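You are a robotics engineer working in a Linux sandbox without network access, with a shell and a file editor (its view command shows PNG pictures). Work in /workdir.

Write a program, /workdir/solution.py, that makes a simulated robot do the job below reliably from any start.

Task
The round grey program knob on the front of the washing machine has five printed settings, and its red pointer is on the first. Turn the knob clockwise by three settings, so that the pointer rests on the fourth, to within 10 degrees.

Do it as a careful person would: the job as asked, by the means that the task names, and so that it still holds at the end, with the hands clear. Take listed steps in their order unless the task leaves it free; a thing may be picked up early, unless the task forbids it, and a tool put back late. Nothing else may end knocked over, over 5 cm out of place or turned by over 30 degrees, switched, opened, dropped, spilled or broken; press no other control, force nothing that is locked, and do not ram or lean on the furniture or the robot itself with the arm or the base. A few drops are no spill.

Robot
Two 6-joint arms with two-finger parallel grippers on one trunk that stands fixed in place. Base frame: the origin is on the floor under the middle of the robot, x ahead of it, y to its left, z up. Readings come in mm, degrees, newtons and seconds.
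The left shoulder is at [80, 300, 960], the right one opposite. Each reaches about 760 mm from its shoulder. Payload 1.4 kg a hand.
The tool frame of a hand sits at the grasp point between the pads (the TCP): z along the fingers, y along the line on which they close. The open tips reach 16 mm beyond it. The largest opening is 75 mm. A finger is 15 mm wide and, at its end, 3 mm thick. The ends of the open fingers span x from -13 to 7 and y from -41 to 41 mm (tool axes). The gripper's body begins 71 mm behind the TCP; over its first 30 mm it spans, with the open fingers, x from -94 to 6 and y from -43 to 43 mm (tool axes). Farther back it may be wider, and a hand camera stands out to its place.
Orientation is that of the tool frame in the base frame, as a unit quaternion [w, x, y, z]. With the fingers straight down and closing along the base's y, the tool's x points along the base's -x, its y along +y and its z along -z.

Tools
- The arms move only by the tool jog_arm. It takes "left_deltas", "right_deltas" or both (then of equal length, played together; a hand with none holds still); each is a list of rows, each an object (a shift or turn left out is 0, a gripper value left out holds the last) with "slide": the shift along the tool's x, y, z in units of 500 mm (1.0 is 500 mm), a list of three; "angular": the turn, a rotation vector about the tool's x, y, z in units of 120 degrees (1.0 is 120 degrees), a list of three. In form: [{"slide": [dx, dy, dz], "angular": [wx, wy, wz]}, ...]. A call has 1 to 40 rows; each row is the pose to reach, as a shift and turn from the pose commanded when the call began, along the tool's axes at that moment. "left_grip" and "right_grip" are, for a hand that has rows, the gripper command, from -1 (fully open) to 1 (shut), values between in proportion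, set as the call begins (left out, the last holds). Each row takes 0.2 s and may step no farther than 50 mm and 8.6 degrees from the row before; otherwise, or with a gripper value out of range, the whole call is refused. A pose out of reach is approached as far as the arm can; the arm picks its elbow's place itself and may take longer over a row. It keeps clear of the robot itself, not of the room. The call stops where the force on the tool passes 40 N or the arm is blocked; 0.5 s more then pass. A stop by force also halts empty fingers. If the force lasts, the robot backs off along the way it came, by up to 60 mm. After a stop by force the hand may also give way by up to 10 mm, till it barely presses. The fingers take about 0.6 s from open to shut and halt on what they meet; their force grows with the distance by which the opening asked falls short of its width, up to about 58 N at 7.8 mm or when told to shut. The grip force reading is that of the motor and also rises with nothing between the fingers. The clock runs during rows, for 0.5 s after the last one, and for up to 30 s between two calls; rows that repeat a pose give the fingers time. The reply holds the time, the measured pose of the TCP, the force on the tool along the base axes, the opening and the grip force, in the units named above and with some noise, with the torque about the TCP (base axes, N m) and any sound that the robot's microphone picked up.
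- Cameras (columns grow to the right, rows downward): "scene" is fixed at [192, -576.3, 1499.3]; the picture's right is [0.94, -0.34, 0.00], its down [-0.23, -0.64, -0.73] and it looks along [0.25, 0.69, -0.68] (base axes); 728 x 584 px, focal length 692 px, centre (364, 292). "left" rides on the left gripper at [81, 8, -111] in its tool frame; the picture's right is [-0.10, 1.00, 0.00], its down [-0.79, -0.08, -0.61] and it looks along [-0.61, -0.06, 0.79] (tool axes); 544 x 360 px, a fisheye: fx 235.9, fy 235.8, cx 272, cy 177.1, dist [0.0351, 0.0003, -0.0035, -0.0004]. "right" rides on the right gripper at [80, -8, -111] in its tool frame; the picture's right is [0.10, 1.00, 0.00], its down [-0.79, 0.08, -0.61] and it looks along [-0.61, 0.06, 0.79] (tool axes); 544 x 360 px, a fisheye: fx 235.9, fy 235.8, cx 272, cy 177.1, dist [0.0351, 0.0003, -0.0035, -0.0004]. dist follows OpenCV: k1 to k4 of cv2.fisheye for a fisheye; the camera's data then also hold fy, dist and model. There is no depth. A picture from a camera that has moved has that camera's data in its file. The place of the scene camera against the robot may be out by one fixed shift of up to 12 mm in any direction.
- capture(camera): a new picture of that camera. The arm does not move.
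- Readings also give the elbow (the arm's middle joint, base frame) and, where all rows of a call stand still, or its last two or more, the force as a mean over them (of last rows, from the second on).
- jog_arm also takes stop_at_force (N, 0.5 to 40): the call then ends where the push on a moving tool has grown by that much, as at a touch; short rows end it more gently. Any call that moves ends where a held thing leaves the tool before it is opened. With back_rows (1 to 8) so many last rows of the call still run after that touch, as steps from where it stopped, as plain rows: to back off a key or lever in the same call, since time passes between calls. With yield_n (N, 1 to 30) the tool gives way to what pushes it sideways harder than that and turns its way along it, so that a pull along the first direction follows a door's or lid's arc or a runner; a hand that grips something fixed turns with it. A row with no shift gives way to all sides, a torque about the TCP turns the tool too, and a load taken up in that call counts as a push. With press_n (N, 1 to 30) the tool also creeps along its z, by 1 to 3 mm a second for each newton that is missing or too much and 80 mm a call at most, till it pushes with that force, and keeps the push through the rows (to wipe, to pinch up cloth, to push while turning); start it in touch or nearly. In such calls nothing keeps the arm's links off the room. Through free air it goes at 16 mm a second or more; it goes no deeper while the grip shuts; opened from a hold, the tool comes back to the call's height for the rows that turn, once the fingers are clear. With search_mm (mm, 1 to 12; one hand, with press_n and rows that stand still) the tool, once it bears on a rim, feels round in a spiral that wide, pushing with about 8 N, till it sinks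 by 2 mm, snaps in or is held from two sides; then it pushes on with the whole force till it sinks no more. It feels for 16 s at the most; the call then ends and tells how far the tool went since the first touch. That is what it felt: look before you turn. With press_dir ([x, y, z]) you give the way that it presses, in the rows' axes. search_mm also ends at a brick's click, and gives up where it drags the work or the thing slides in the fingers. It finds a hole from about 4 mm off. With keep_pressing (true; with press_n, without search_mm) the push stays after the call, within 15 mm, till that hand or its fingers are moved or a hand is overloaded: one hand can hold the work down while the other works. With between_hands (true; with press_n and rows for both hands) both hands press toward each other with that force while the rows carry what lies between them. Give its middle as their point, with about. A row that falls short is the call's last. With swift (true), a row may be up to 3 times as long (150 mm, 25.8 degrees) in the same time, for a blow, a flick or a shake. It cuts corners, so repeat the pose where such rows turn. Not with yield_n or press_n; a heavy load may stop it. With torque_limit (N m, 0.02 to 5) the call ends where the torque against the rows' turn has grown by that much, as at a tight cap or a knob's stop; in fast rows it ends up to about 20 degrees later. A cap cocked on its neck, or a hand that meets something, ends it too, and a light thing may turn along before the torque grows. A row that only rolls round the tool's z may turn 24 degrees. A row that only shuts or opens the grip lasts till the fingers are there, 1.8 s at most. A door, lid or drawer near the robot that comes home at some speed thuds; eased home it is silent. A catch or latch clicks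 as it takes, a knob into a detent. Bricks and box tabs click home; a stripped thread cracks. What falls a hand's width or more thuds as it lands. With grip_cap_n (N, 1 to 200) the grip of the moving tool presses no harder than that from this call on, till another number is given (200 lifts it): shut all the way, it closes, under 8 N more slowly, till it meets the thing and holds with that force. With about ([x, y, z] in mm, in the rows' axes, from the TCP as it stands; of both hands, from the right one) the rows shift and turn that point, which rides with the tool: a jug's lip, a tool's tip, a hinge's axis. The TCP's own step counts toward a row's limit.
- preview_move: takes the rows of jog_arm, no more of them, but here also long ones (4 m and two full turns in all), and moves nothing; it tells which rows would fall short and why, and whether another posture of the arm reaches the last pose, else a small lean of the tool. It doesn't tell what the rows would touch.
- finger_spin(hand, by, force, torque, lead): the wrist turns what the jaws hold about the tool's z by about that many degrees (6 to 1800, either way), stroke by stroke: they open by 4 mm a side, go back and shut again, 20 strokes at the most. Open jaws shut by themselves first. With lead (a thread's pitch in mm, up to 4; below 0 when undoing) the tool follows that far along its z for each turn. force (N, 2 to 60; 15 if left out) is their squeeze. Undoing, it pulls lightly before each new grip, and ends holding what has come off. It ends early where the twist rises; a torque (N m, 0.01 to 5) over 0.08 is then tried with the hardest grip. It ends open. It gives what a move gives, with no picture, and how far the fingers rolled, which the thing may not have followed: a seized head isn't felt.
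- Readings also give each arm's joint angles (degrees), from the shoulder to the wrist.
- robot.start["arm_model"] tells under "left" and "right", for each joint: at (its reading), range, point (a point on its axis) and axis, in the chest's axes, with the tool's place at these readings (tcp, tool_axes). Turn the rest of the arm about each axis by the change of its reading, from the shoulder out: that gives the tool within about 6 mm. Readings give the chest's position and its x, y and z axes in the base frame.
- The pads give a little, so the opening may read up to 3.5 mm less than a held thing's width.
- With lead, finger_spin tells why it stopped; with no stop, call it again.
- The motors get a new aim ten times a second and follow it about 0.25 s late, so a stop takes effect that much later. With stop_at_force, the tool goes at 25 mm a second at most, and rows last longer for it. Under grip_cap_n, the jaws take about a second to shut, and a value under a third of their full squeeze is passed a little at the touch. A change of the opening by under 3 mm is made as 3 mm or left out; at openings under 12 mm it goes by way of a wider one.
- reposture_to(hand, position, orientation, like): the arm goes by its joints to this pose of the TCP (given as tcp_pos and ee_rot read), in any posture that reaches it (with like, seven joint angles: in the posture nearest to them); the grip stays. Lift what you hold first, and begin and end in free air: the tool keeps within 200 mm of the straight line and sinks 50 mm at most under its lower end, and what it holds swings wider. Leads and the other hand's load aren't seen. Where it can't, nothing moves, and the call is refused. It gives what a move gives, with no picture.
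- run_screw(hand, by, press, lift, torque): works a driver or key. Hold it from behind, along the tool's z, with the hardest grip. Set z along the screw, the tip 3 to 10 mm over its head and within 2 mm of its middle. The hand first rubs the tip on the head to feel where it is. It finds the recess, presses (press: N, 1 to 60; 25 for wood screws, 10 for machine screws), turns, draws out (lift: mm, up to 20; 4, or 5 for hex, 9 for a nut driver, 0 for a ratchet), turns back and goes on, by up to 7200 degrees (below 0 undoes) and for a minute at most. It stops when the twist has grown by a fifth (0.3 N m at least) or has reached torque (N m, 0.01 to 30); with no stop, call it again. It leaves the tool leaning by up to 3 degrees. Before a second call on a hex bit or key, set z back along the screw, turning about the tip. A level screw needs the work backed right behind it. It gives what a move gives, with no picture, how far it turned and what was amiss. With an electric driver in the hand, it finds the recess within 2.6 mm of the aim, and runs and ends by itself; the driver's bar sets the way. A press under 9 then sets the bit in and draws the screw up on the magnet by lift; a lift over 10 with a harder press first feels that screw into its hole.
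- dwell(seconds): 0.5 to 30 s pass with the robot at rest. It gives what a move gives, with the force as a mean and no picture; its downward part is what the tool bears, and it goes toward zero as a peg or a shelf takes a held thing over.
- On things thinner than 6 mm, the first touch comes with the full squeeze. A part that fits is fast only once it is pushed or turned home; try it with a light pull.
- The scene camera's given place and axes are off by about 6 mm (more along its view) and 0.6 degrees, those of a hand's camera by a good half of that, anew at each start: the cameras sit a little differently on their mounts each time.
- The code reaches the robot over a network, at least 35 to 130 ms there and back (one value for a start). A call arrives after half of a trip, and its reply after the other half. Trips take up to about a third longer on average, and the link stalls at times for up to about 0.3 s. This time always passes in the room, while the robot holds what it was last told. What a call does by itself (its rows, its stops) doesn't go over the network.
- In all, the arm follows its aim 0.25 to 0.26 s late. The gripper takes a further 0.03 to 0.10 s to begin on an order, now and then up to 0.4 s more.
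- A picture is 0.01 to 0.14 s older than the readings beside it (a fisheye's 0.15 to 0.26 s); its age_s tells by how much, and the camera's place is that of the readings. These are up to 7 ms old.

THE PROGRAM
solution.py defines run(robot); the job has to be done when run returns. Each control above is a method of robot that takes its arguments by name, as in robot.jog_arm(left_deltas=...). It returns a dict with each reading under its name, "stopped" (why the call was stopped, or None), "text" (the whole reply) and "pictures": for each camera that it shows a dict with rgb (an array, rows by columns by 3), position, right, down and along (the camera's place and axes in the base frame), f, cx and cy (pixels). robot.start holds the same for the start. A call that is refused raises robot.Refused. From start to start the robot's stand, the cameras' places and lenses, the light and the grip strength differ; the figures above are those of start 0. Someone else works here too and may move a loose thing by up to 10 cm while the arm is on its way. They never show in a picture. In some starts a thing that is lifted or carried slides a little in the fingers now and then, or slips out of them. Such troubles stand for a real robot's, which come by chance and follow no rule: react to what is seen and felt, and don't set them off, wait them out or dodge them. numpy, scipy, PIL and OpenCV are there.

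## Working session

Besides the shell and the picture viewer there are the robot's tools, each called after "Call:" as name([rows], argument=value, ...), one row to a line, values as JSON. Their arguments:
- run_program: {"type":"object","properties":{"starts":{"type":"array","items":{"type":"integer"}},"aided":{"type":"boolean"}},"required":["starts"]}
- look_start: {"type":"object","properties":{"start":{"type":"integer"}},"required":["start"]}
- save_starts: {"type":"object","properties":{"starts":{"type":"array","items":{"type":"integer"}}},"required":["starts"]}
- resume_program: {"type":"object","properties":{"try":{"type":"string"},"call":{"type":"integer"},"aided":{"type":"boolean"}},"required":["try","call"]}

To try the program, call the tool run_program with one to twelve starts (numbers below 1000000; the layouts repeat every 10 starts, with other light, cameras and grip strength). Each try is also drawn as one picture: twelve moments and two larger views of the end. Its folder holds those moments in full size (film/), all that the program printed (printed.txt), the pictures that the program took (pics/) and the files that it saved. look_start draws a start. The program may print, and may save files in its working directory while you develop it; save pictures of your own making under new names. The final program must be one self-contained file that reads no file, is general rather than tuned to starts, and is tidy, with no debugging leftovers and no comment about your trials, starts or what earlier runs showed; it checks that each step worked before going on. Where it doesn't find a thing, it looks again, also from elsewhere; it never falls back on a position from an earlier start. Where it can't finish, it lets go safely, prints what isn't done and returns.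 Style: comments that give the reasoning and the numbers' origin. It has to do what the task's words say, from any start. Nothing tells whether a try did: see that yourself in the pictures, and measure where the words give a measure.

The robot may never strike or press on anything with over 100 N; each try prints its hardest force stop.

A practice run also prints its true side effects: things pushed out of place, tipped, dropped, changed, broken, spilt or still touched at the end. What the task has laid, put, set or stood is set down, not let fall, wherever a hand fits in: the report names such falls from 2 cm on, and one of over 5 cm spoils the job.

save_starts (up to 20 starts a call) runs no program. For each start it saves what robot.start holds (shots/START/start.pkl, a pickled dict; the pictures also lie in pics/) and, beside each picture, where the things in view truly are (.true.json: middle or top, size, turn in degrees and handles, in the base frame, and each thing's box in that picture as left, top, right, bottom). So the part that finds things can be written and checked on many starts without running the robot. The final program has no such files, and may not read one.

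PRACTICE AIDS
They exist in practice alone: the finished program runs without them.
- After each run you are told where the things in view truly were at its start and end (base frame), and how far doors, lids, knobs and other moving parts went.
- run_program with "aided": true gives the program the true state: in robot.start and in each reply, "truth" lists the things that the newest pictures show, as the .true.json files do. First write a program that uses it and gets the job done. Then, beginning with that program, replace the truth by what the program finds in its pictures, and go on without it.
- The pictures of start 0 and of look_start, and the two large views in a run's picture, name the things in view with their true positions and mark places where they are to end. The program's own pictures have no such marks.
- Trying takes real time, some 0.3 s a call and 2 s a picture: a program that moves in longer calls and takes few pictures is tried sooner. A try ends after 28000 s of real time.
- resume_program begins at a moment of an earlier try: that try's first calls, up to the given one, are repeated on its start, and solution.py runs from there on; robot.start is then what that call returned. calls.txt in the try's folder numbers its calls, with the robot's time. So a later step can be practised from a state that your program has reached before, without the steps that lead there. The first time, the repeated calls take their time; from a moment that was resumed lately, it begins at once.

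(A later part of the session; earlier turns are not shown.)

View /workdir/dev/a.png

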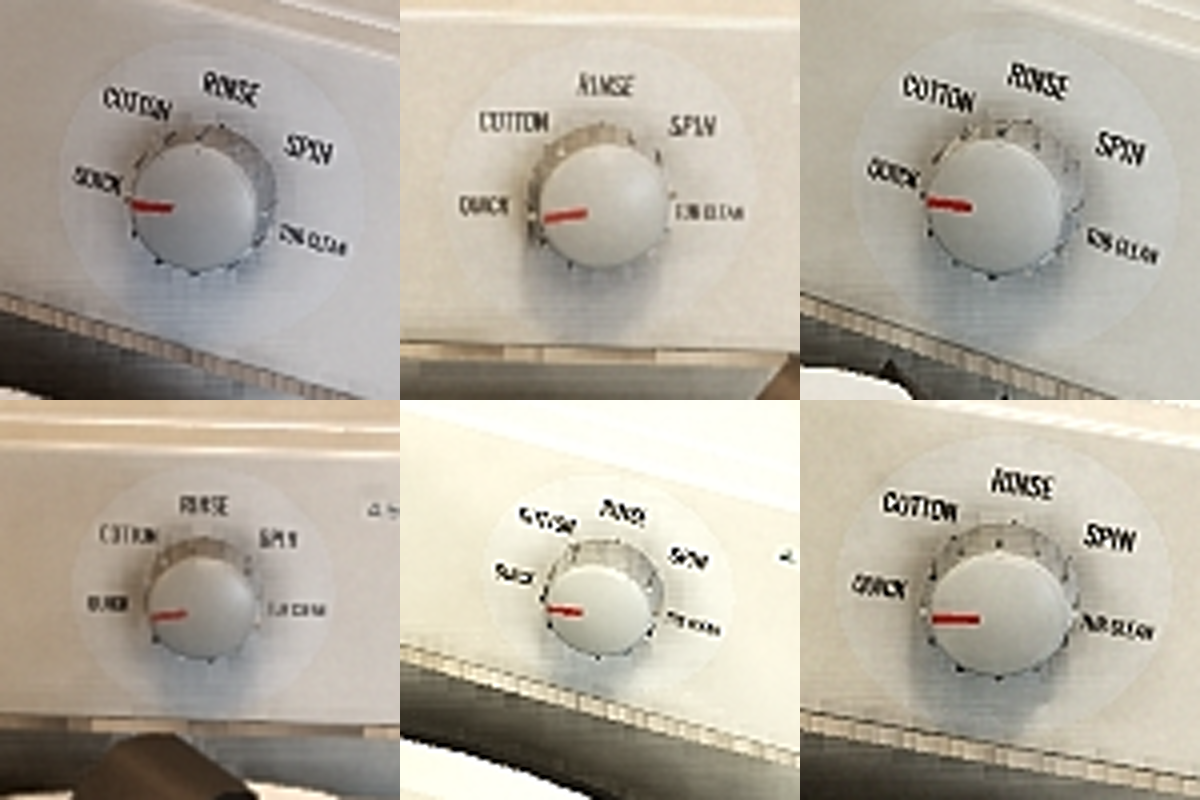

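View /workdir/dev/b.png

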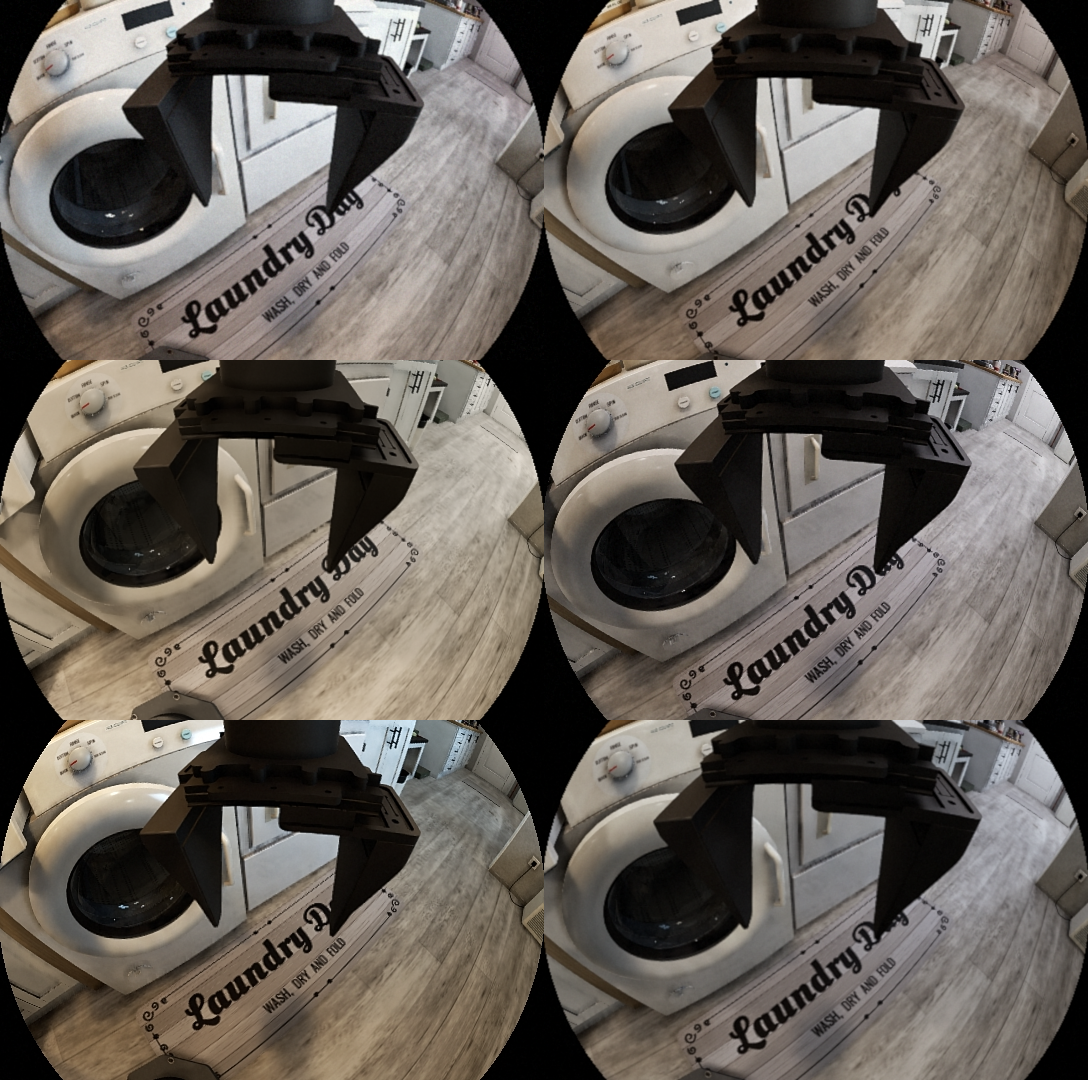

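```bash
cd /workdir; cat > dev/lib_explore.py <<'EOF'
import numpy as np, pickle, time
from scipy.spatial.transform import Rotation as Rot
np.set_printoptions(precision=1,suppress=True,linewidth=200)
def unit(v):
    v=np.asarray(v,float); return v/np.linalg.norm(v)
class Arm:
    def __init__(s,robot,side='right'):
        s.r=robot; s.side=side; s.last=robot.start; s.log=[]
    def pose(s):
        w,x,y,z=s.last[s.side+'_ee_rot']
        return np.array(s.last[s.side+'_tcp_pos']),Rot.from_quat([x,y,z,w]).as_matrix()
    def rows(s,p,R,step=25,ang=6):
        p0,R0=s.pose()
        d=R0.T@(p-p0); w=Rot.from_matrix(R0.T@R).as_rotvec(degrees=True)
        n=int(max(1,np.ceil(np.linalg.norm(d)/step),np.ceil(np.linalg.norm(w)/ang)))
        return [{'slide':list(d*k/n/500),'angular':list(w*k/n/120)} for k in range(1,n+1)]
    def jog(s,rows,**kw):
        s.last=s.r.jog_arm(**{s.side+'_deltas':rows},**kw); s.show(); return s.last
    def move(s,p,R,step=25,ang=6,**kw):
        s.jog(s.rows(p,R,step,ang),**kw)
        p1,R1=s.pose(); print('   err',p1-p,Rot.from_matrix(R.T@R1).as_rotvec(degrees=True))
    def show(s):
        l=s.last;k=s.side
        print('t',l['time'],'p',l[k+'_tcp_pos'],'F',l[k+'_force'],'T',l[k+'_ft_torque'],'o',l[k+'_opening'],l[k+'_finger_force'],'q',l[k+'_joint angles'],l['stopped'],list(l.get('pictures',{})))
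    def snap(s,tag):
        c=s.r.capture(camera=s.side)
        s.log.append((tag,c,s.last)); return c
    def save(s): pickle.dump(s.log,open('log.pkl','wb'))
def frame(z,roll=0):
    z=unit(z); y=unit(np.cross([0,0,1],z)); x=np.cross(y,z)
    return np.c_[x,y,z]@Rot.from_euler('z',roll,degrees=True).as_matrix()
def dial(rep):
    t=rep['truth']; t=t['things'] if isinstance(t,dict) else t
    return [x for x in t if 'dial' in x['name']][0]
EOF
cat dev/lib_explore.py > solution.py; cat >> solution.py <<'EOF'
def run(robot):
    a=Arm(robot); d=dial(robot.start); print(d)
    K=np.array(d['centre']); ax=unit(d['axis'])
    R=frame(ax)
    print(R)
    a.move(K-ax*250+[0,0,0],R)
    print(a.last['text']); print(a.last.keys())
    c=a.snap('250'); print(c['text']); print(c.keys())
    for dist in (150,90,50):
        a.move(K-ax*dist,R); a.snap(str(dist))
    a.move(K-ax*90,R)
    for roll in (-25,-50,-75,0,25,50,75):
        Rr=frame(ax,roll)
        print(robot.preview_move(right_deltas=a.rows(K,Rr,1000,1000))['text'])
    for roll in (-40,-75,0,40,75):
        a.move(K-ax*90,frame(ax,roll)); a.snap('r%d'%roll)
    a.move(K-ax*120,R)
    a.save()
EOF
```

```text
(no output)
```

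Call:
run_program(starts=[0], aided=true)

```text
start 0: the program ran to its end; ended at 26 s after 27 calls; force stops 0; side effects: none; picture: runs/002_start0/film.png
truly, at the start (base frame, mm): wash program dial middle [600.0, 95.0, 911.0], turned to -0.0 degrees (shut 0.0, open 200.0); detergent drawer middle [401.0, 228.0, 894.0], slid to 125.0 (shut 0.0, open 170.0); laundry detergent jug middle [750.0, 247.0, 1114.0], turned -3.0 degrees; spot gel bottle middle [757.0, 375.0, 1110.0], turned -5.0 degrees; fabric rinse bottle middle [788.0, 110.0, 1069.0], turned -3.0 degrees; fabric rinse bottle cap middle [788.0, 110.0, 1146.0], turned -3.0 degrees; scent bead bottle middle [859.0, 364.0, 1105.0], turned -5.0 degrees; stain spray trigger middle [849.0, 213.0, 1150.0], turned to -0.0 degrees (shut 0.0, open 20.0); stain spray middle [862.0, 184.0, 1083.0], turned -65.0 degrees; washer power button middle [711.0, -20.0, 881.0], slid to -0.0 (shut 0.0, open 4.0); washer start button middle [757.0, -66.0, 881.0], slid to -0.0 (shut 0.0, open 4.0)
truly, at the end (base frame, mm): wash program dial middle [600.0, 95.0, 911.0], turned to -0.0 degrees (shut 0.0, open 200.0); detergent drawer middle [401.0, 228.0, 894.0], slid to 125.0 (shut 0.0, open 170.0); washer power button middle [711.0, -20.0, 881.0], slid to -0.0 (shut 0.0, open 4.0); washer start button middle [757.0, -66.0, 881.0], slid to -0.0 (shut 0.0, open 4.0); laundry detergent jug middle [750.0, 247.0, 1114.0], turned -3.0 degrees; spot gel bottle middle [757.0, 375.0, 1110.0], turned -5.0 degrees; fabric rinse bottle middle [788.0, 110.0, 1069.0], turned -3.0 degrees; laundry detergent jug cap middle [742.0, 247.0, 1239.0], turned -3.0 degrees; washer door middle [558.0, 67.0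, 585.0], turned to 4.5 degrees (shut 0.0, open 125.0); fabric rinse bottle cap middle [788.0, 110.0, 1146.0], turned -3.0 degrees; scent bead bottle middle [859.0, 364.0, 1105.0], turned -5.0 degrees; stain spray trigger middle [849.0, 213.0, 1150.0], turned to -0.0 degrees (shut 0.0, open 20.0); stain spray middle [862.0, 184.0, 1083.0], turned -65.0 degrees
truly, parts that move: wash program dial turns from 0 (shut) to 200 (open) degrees: -0 at the start, -0 to -0 on the way, -0 at the end; detergent drawer slides from 0 (shut) to 170 (open) mm: 125 at the start, 125 to 125 on the way, 125 at the end; stain spray trigger turns from 0 (shut) to 20 (open) degrees: -0 at the start, -0 to -0 on the way, -0 at the end; washer power button slides from 0 (shut) to 4 (open) mm: -0 at the start, -0 to -0 on the way, -0 at the end; washer start button slides from 0 (shut) to 4 (open) mm: -0 at the start, -0 to -0 on the way, -0 at the end; washer door turns from 0 (shut) to 125 (open) degrees: 4.5 at the start, 4.5 to 4.5 on the way, 4.5 at the end
tion: [-0.1, -0.0, 960.1]
chest axes: [[1.0, 0.0, 0.0], [0.0, 1.0, 0.0], [0.0, 0.0, 1.0]]
dict_keys(['stopped', 'text', 'time', 'left_tcp_pos', 'left_ee_rot', 'left_force', 'left_ft_torque', 'left_opening', 'left_finger_force', 'left_joint angles', 'left_elbow', 'right_tcp_pos', 'right_ee_rot', 'right_force', 'right_ft_torque', 'right_opening', 'right_finger_force', 'right_joint angles', 'right_elbow', "right joints allow a turn about the tool's z of", 'chest position', 'chest axes', 'truth', 'pictures'])
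taken
dict_keys(['stopped', 'text', 'taken', 'truth', 'pictures'])
t 5.2 p [494.8, -6.0, 952.8] F [-5.7, -3.4, 0.4] T [-0.03, -0.01, 0.04] o 75.0 0.0 q [29.8, 18.6, 0.0, 118.3, -27.7, 74.9, -5.4] None []
   err [-4.4 -0.2 -4.8] [-0.7  0.5 -0.4]
t 6.7 p [540.8, 35.1, 941.5] F [-5.1, -5.1, -0.1] T [-0.02, -0.06, 0.04] o 75.0 0.2 q [31.7, 31.2, 0.0, 103.7, -27.3, 77.5, -4.4] None []
   err [1.3 0.6 2.5] [ 0.3 -1.  -0.3]
t 7.9 p [567.0, 60.9, 928.7] F [-6.2, -4.8, 0.5] T [0.05, -0.1, 0.03] o 75.0 0.0 q [32.5, 39.4, 0.0, 92.4, -23.4, 78.0, -4.1] None []
   err [ 0.6 -0.5  2.2] [-0.2 -0.1 -0.2]
t 9.1 p [539.3, 39.0, 926.7] F [5.8, 4.5, -2.2] T [-0.04, 0.06, -0.02] o 75.0 0.0 q [32.1, 32.9, 0.0, 102.1, -24.7, 77.8, -4.0] None []
   err [ -0.2   4.5 -12.3] [-0.1  1.8  0.5]
every row is in reach
every row is in reach
every row is in reach
every row is in reach
every row is in reach
every row is in reach
every row is in reach
t 12.3 p [541.5, 31.5, 939.0] F [2.4, 0.9, -1.0] T [0.0, 0.08, -0.06] o 75.0 0.1 q [34.7, 30.8, 0.0, 107.1, -29.8, 80.5, -42.6] None []
   err [ 2. -3.  0.] [ 0.3 -0.1  0.6]
t 14.3 p [539.5, 35.6, 950.5] F [-0.1, 0.0, 3.6] T [0.0, 0.21, 0.05] o 75.0 0.1 q [37.0, 30.8, 0.0, 110.9, -34.5, 82.5, -77.6] None []
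   err [-0.   1.1 11.5] [ 1.1 -0.2 -0.3]
t 17.7 p [536.7, 35.5, 938.0] F [-3.2, -1.5, 0.2] T [-0.04, -0.08, 0.0] o 75.0 0.0 q [32.0, 30.9, 0.0, 104.3, -26.7, 77.8, -4.9] None []
   err [-2.8  1.  -1. ] [ 0.1  0.  -0.8]
t 20.1 p [539.2, 33.8, 939.3] F [1.1, -0.1, -0.8] T [0.0, -0.05, 0.04] o 75.0 0.0 q [27.9, 33.0, 0.0, 102.9, -26.9, 73.7, 34.4] None []
   err [-0.3 -0.7  0.3] [-0.   0.2 -0.1]
t 22.1 p [541.6, 36.5, 942.6] F [-0.6, 0.5, 1.8] T [-0.11, 0.04, -0.06] o 75.0 0.0 q [26.1, 35.4, 0.0, 104.0, -30.5, 71.9, 68.9] None []
   err [2.1 2.  3.6] [-0.3  0.  -0.1]
t 25.6 p [520.1, 12.5, 936.5] F [3.5, 1.2, -2.9] T [0.07, 0.01, 0.03] o 75.0 0.1 q [30.3, 26.3, 0.0, 111.1, -28.0, 76.1, -3.6] None []
   err [  0.7  -1.9 -11.8] [-0.   0.7  1.3]
```

```bash
cd /workdir; ls runs/002_start0 runs/002_start0/*/; head -40 runs/002_start0/printed.txt; cat runs/002_start0/calls.txt | cut -c1-150 | head -8; python3 -c "
import pickle,numpy as np
from PIL import Image
L=pickle.load(open('runs/002_start0/log.pkl','rb'))
o=[c['pictures']['right']['rgb'][::-1,::-1] for t,c,l in L]
print([t for t,c,l in L])
Image.fromarray(np.vstack([np.hstack(o[:3]),np.hstack(o[3:6]),np.hstack(o[6:9])])).save('dev/b.png')
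"
```

```text
runs/002_start0:
calls.txt
film
film.png
log.pkl
pics
printed.txt
solution.py

runs/002_start0/film/:
00_0s.png
01_0s.png
02_5s.png
03_5s.png
04_12s.png
05_12s.png
06_18s.png
07_18s.png
08_26s.png
09_26s.png
10_26s.png
11_26s.png

runs/002_start0/pics/:
000_left.json
000_left.png
000_right.json
000_right.png
000_scene.json
000_scene.png
002_right.json
002_right.png
005_right.json
005_right.png
007_right.json
007_right.png
009_right.json
009_right.png
020_right.json
020_right.png
022_right.json
022_right.png
025_right.json
025_right.png
027_right.json
027_right.png
029_right.json
029_right.png
{'name': 'wash program dial', 'centre': [600.0, 95.0, 911.0], 'handles': [[598.0, 93.0, 912.0]], 'moves': 'turns', 'axis': [0.67, 0.67, -0.31], 'pivot': [607.0, 103.0, 908.0], 'now': -0.0, 'shut_open': [0.0, 200.0]}
[[-0.2 -0.7  0.7]
 [-0.2  0.7  0.7]
 [-1.   0.  -0.3]]
t 3.4 p [433.2, -75.1, 994.2] F [-1.6, -1.4, 3.0] T [-0.02, 0.07, 0.0] o 75.0 0.2 q [24.6, -4.1, 0.0, 134.2, -21.1, 71.1, -6.2] None []
   err [ 1.2 -2.1  5.5] [ 0.4 -0.2  0.4]
time: 3.4
left_tcp_pos: [495.7, 304.0, 1036.2]
left_ee_rot: [0.247, -0.001, 0.969, 0.004]
left_force: [0.4, 0.4, -0.2]
left_ft_torque: [0.01, -0.01, 0.04]
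left_opening: 75.0
left_finger_force: 0.1
left_joint angles: [-0.4, 21.0, 0.0, 68.6, 61.7, 90.4, -0.3]
left_elbow: [174.0, 301.1, 1207.0]
right_tcp_pos: [433.2, -75.1, 994.2]
right_ee_rot: [0.544, -0.305, 0.749, 0.224]
right_force: [-1.6, -1.4, 3.0]
right_ft_torque: [-0.02, 0.07, 0.0]
right_opening: 75.0
right_finger_force: 0.2
right_joint angles: [24.6, -4.1, 0.0, 134.2, -21.1, 71.1, -6.2]
right_elbow: [60.9, -299.0, 1223.0]
right joints allow a turn about the tool's z of: [120.0, -110.0]
chest position: [-0.1, -0.0, 960.1]
chest axes: [[1.0, 0.0, 0.0], [0.0, 1.0, 0.0], [0.0, 0.0, 1.0]]
dict_keys(['stopped', 'text', 'time', 'left_tcp_pos', 'left_ee_rot', 'left_force', 'left_ft_torque', 'left_opening', 'left_finger_force', 'left_joint angles', 'left_elbow', 'right_tcp_pos', 'right_ee_rot', 'right_force', 'right_ft_torque', 'right_opening', 'right_finger_force', 'right_joint angles', 'right_elbow', "right joints allow a turn about the tool's z of", 'chest position', 'chest axes', 'truth', 'pictures'])
taken
dict_keys(['stopped', 'text', 'taken', 'truth', 'pictures'])
t 5.2 p [494.8, -6.0, 952.8] F [-5.7, -3.4, 0.4] T [-0.03, -0.01, 0.04] o 75.0 0.0 q [29.8, 18.6, 0.0, 118.3, -27.7, 74.9, -5.4] None []
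   err [-4.4 -0.2 -4.8] [-0.7  0.5 -0.4]
t 6.7 p [540.8, 35.1, 941.5] F [-5.1, -5.1, -0.1] T [-0.02, -0.06, 0.04] o 75.0 0.2 q [31.7, 31.2, 0.0, 103.7, -27.3, 77.5, -4.4] None []
   err [1.3 0.6 2.5] [ 0.3 -1.  -0.3]
t 7.9 p [567.0, 60.9, 928.7] F [-6.2, -4.8, 0.5] T [0.05, -0.1, 0.03] o 75.0 0.0 q [32.5, 39.4, 0.0, 92.4, -23.4, 78.0, -4.1] None []
   err [ 0.6 -0.5  2.2] [-0.2 -0.1 -0.2]
t 9.1 p [539.3, 39.0, 926.7] F [5.8, 4.5, -2.2] T [-0.04, 0.06, -0.02] o 75.0 0.0 q [32.1, 32.9, 0.0, 102.1, -24.7, 77.8, -4.0] None []
   err [ -0.2   4.5 -12.3] [-0.1  1.8  0.5]
every row is in reach
every row is in reach
every row is in reach
1 3.4 s jog_arm
2 3.6 s capture
3 5.2 s jog_arm
4 5.4 s capture
5 6.7 s jog_arm
6 6.8 s capture
7 7.9 s jog_arm
8 8.0 s capture
['250', '150', '90', '50', 'r-40', 'r-75', 'r0', 'r40', 'r75']
```

View /workdir/runs/002_start0/film.png

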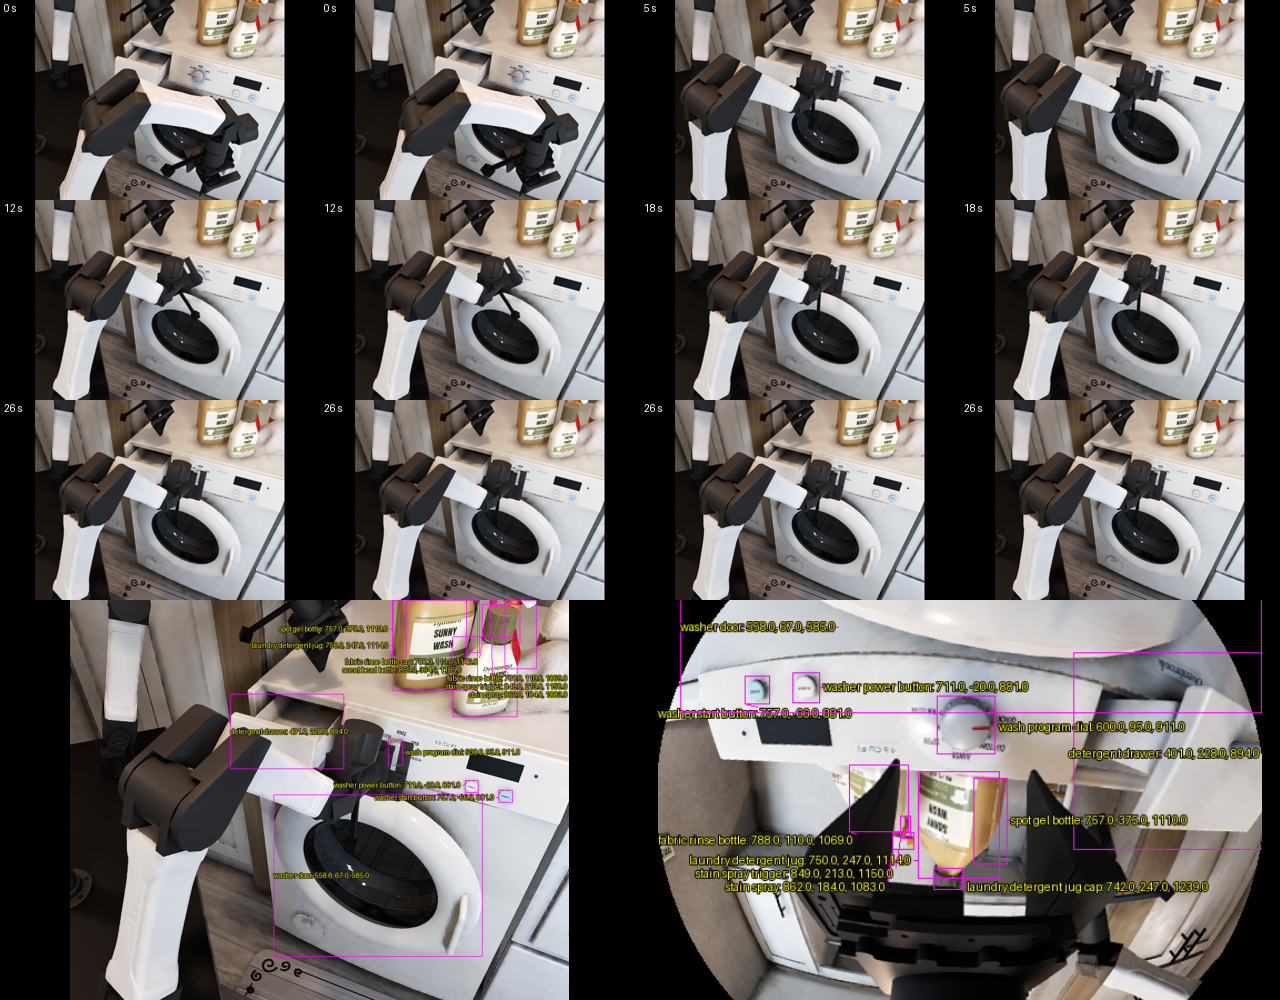

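View /workdir/dev/b.png

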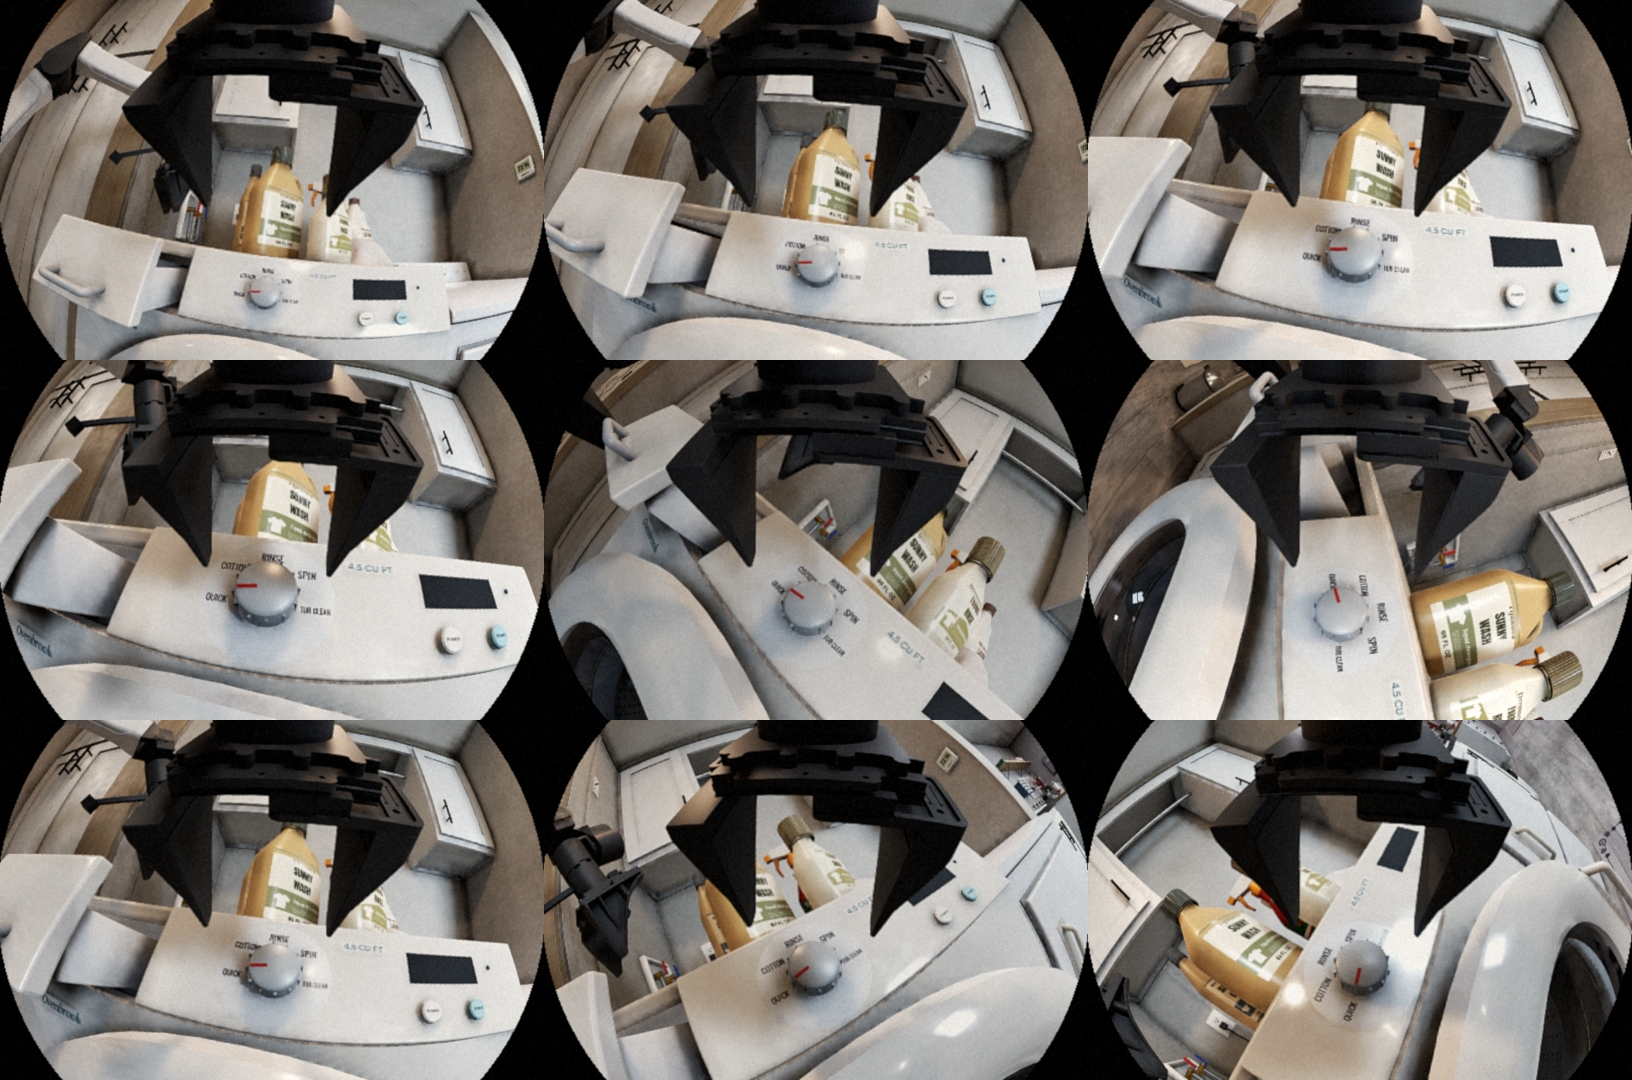

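```bash
cd /workdir; python3 -c "
import pickle,numpy as np,cv2
from PIL import Image
L=pickle.load(open('runs/002_start0/log.pkl','rb'))
o=[]
for i in (0,1,3,5):
    im=L[i][1]['pictures']['right']['rgb'][::-1,::-1]
    o.append(cv2.resize(im[180:330,185:360],None,fx=4,fy=4,interpolation=cv2.INTER_CUBIC))
Image.fromarray(np.vstack([np.hstack(o[:2]),np.hstack(o[2:])])).save('dev/b.png')
for t,c,l in L:
    p=c['pictures']['right']
    from scipy.spatial.transform import Rotation as Rot
    w,x,y,z=l['right_ee_rot'];R=Rot.from_quat([x,y,z,w]).as_matrix()
    print(t,(R.T@(p['position']-l['right_tcp_pos'])).round(1),(R.T@p['right']).round(3),(R.T@p['along']).round(3),p['age_s'],[x['box'] for x in c['truth'] if 'dial' in x['name']])
"
```

```text
Traceback (most recent call last):
  File "<string>", line 14, in <module>
    print(t,(R.T@(p['position']-l['right_tcp_pos'])).round(1),(R.T@p['right']).round(3),(R.T@p['along']).round(3),p['age_s'],[x['box'] for x in c['truth'] if 'dial' in x['name']])
                                                                                                                              ~^^^^^^^
KeyError: 'box'
```

View /workdir/dev/b.png

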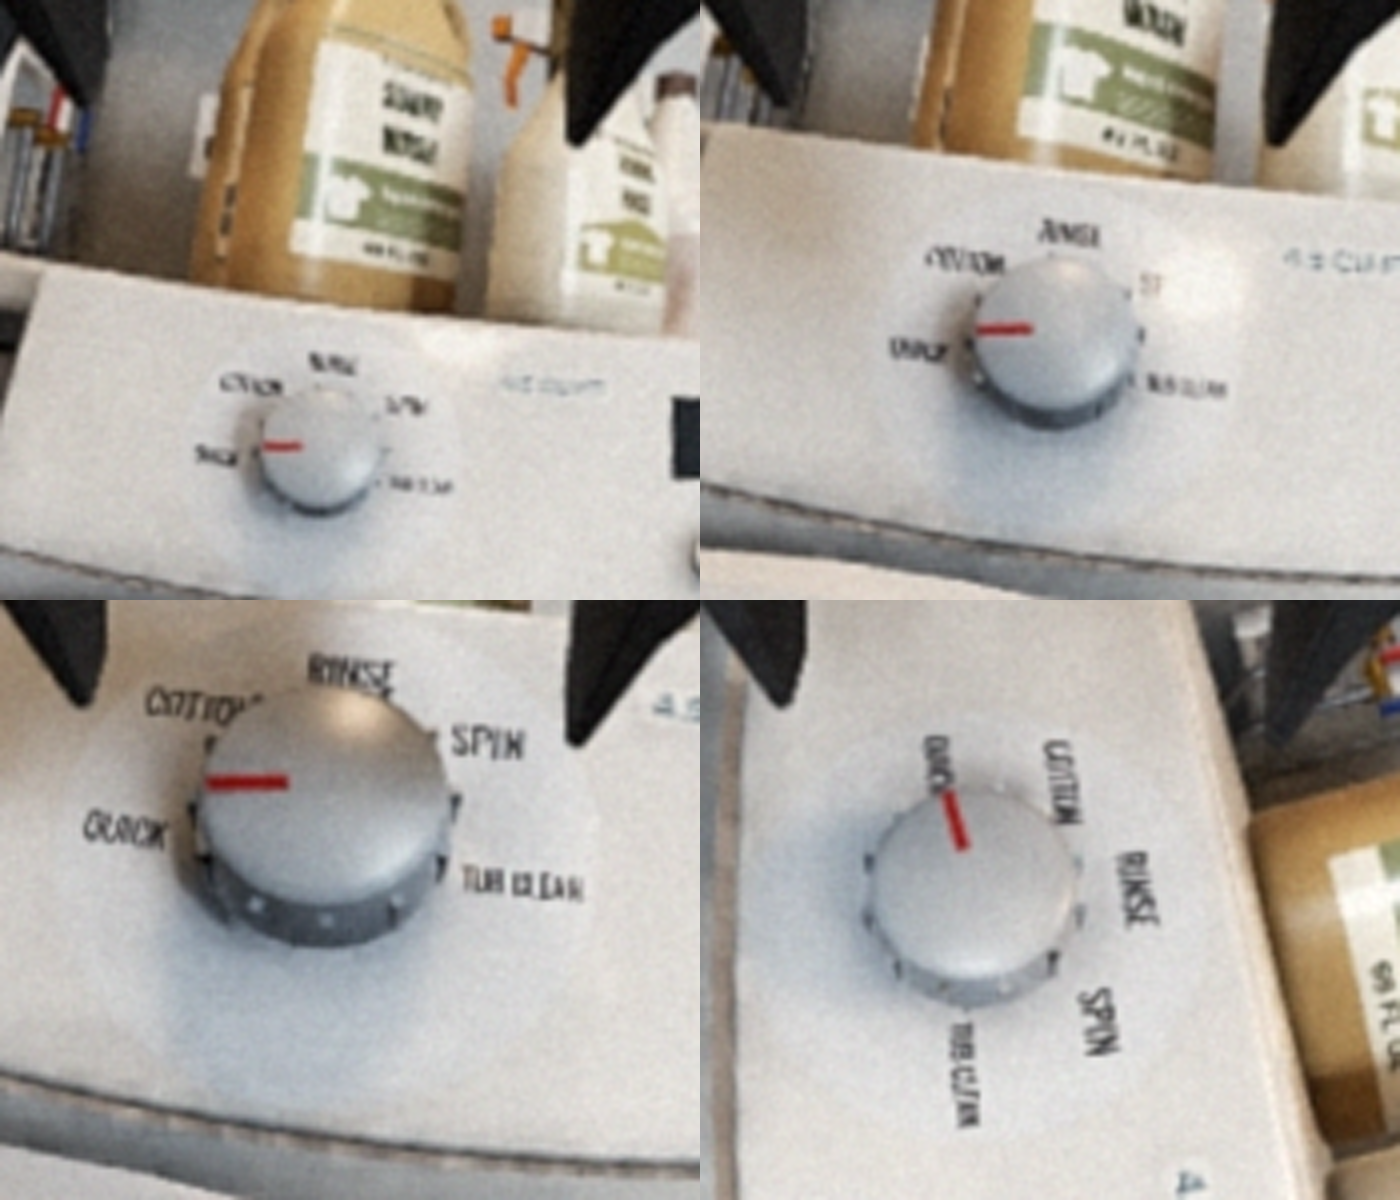

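```bash
cd /workdir; cat > dev/geo.py <<'EOF'
import numpy as np,cv2,pickle
from scipy.spatial.transform import Rotation as Rot
np.set_printoptions(precision=2,suppress=True,linewidth=200)
def unit(v):
    v=np.asarray(v,float); return v/np.linalg.norm(v,axis=-1,keepdims=True)
def camR(p): return np.c_[p['right'],p['down'],p['along']]
def projc(p,X):
    r=np.hypot(X[...,0],X[...,1])+1e-9
    if 'dist' in p:
        th=np.arctan2(r,X[...,2]); k=p['dist']; t2=th*th
        s=th*(1+t2*(k[0]+t2*(k[1]+t2*(k[2]+t2*k[3]))))/r
    else: s=1/X[...,2]
    return np.stack([p['cx']+p['f']*s*X[...,0],p['cy']+p.get('fy',p['f'])*s*X[...,1]],-1)
def proj(p,X): return projc(p,(np.asarray(X)-p['position'])@camR(p))
N=-np.array([np.cos(np.radians(18))*.5**.5]*2+[-np.sin(np.radians(18))])
U=np.array([.5**.5,-.5**.5,0]); V=np.cross(N,U)
EOF
cat > dev/t1.py <<'EOF'
from geo import *
from PIL import Image
import json
L=pickle.load(open('../runs/002_start0/log.pkl','rb'))
for t,c,l in L:
    p=c['pictures']['right']
    w,x,y,z=l['right_ee_rot'];R=Rot.from_quat([x,y,z,w]).as_matrix()
    print(t,(R.T@(p['position']-l['right_tcp_pos'])),(R.T@p['right']),(R.T@p['along']),p['age_s'])
def rect(p,O,h,half=80,s=3):
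    g=(np.arange(2*half*s)+.5)/s-half
    X=O+N*h+g[None,:,None]*U-g[:,None,None]*V
    uv=proj(p,X).astype(np.float32)-.5
    im=cv2.remap(p['rgb'],uv[...,0],uv[...,1],cv2.INTER_CUBIC)
    c=half*s
    for r in (23,45): cv2.circle(im,(c,c),r*s,(0,255,0),1)
    cv2.drawMarker(im,(c,c),(0,255,0))
    return im
O=np.array([607.3,102.6,907.7])
o=[rect(c['pictures']['right'],O,23) for t,c,l in L[:6]]
for i in (0,12,15):
    s=pickle.load(open(f'../shots/{i}/start.pkl','rb'))
    t=json.load(open(f'../shots/{i}/pics/000_scene.true.json'))['things']
    o.append(rect(s['pictures']['scene'],np.array([x for x in t if 'dial' in x['name']][0]['pivot']),0))
Image.fromarray(np.vstack([np.hstack(o[:3]),np.hstack(o[3:6]),np.hstack(o[6:9])])).save('b.png')
EOF
cd dev; python3 t1.py
```

```text
250 [  80.     -8.44 -111.23] [0.1 1.  0. ] [-0.61  0.06  0.79] 0.241
150 [  79.91   -8.42 -111.18] [0.1 1.  0. ] [-0.61  0.06  0.79] 0.243
90 [  79.75   -8.34 -111.09] [ 0.1  1.  -0. ] [-0.61  0.06  0.79] 0.221
50 [  80.24   -8.28 -111.34] [0.1 1.  0. ] [-0.61  0.06  0.79] 0.242
r-40 [  80.12   -8.26 -111.1 ] [0.1 1.  0. ] [-0.61  0.06  0.79] 0.236
r-75 [  80.51   -8.9  -111.42] [0.1 1.  0. ] [-0.61  0.06  0.79] 0.214
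r0 [  80.31   -8.48 -111.3 ] [ 0.1  1.  -0. ] [-0.61  0.06  0.79] 0.24
r40 [  80.12   -8.17 -110.89] [0.1 1.  0. ] [-0.61  0.06  0.79] 0.226
r75 [  80.18   -7.75 -111.28] [0.1 1.  0. ] [-0.61  0.06  0.79] 0.244
```

View /workdir/dev/b.png

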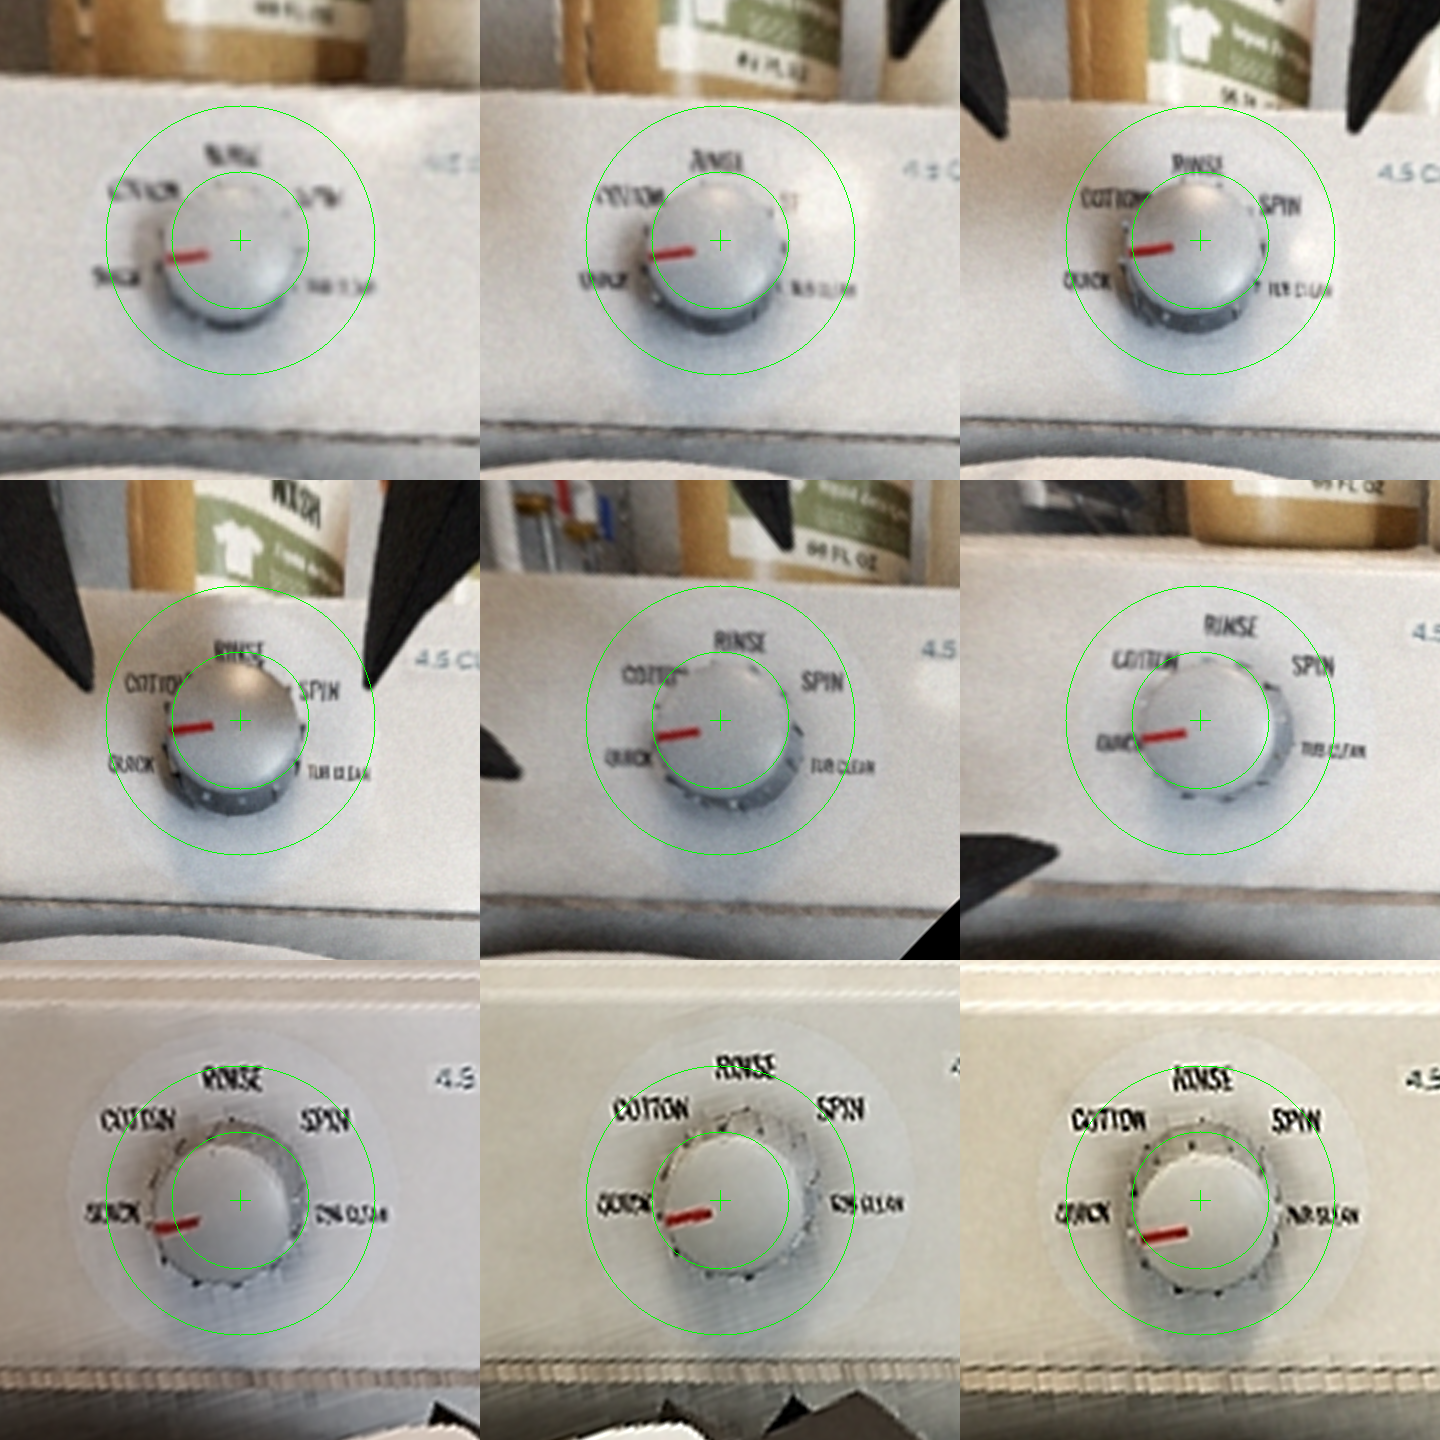

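```bash
cd /workdir; cat dev/lib_explore.py > solution.py; cat >> solution.py <<'EOF'
def snd(l): return [x for x in l['text'].split('\n') if 'sound' in x.lower() or 'click' in x.lower() or 'hear' in x.lower()]
def run(robot):
    a=Arm(robot); d=dial(robot.start)
    K=np.array(d['centre']); ax=unit(d['axis']); F=K-ax*12
    a.move(K-ax*250,frame(ax))
    R=frame(ax,-75)
    a.move(F-ax*70,R)
    a.move(F-ax*35,R);a.move(F-ax*35,R);a.snap('pre')
    a.move(F+ax*0,R,step=10);a.move(F+ax*0,R); a.snap('at')
    a.jog([{}]*5,right_grip=1,grip_cap_n=20); c=a.snap('shut'); print(dial(c)['now'])
    for k in range(10):
        a.jog([{'angular':[0,0,j*5/120]} for j in range(1,4)])
        c=a.snap('t%d'%k); print(k,dial(c)['now'],snd(a.last),Rot.from_matrix(R.T@a.pose()[1]).as_rotvec(degrees=True),R.T@(a.pose()[0]-F))
    print(a.last['text'])
    a.jog([{}]*3,right_grip=-1); c=a.snap('open'); print(dial(c)['now'])
    a.jog([{'slide':[0,0,-j*20/500]} for j in range(1,6)]); c=a.snap('back'); print(dial(c)['now'])
    a.save()
EOF
```

```text
(no output)
```

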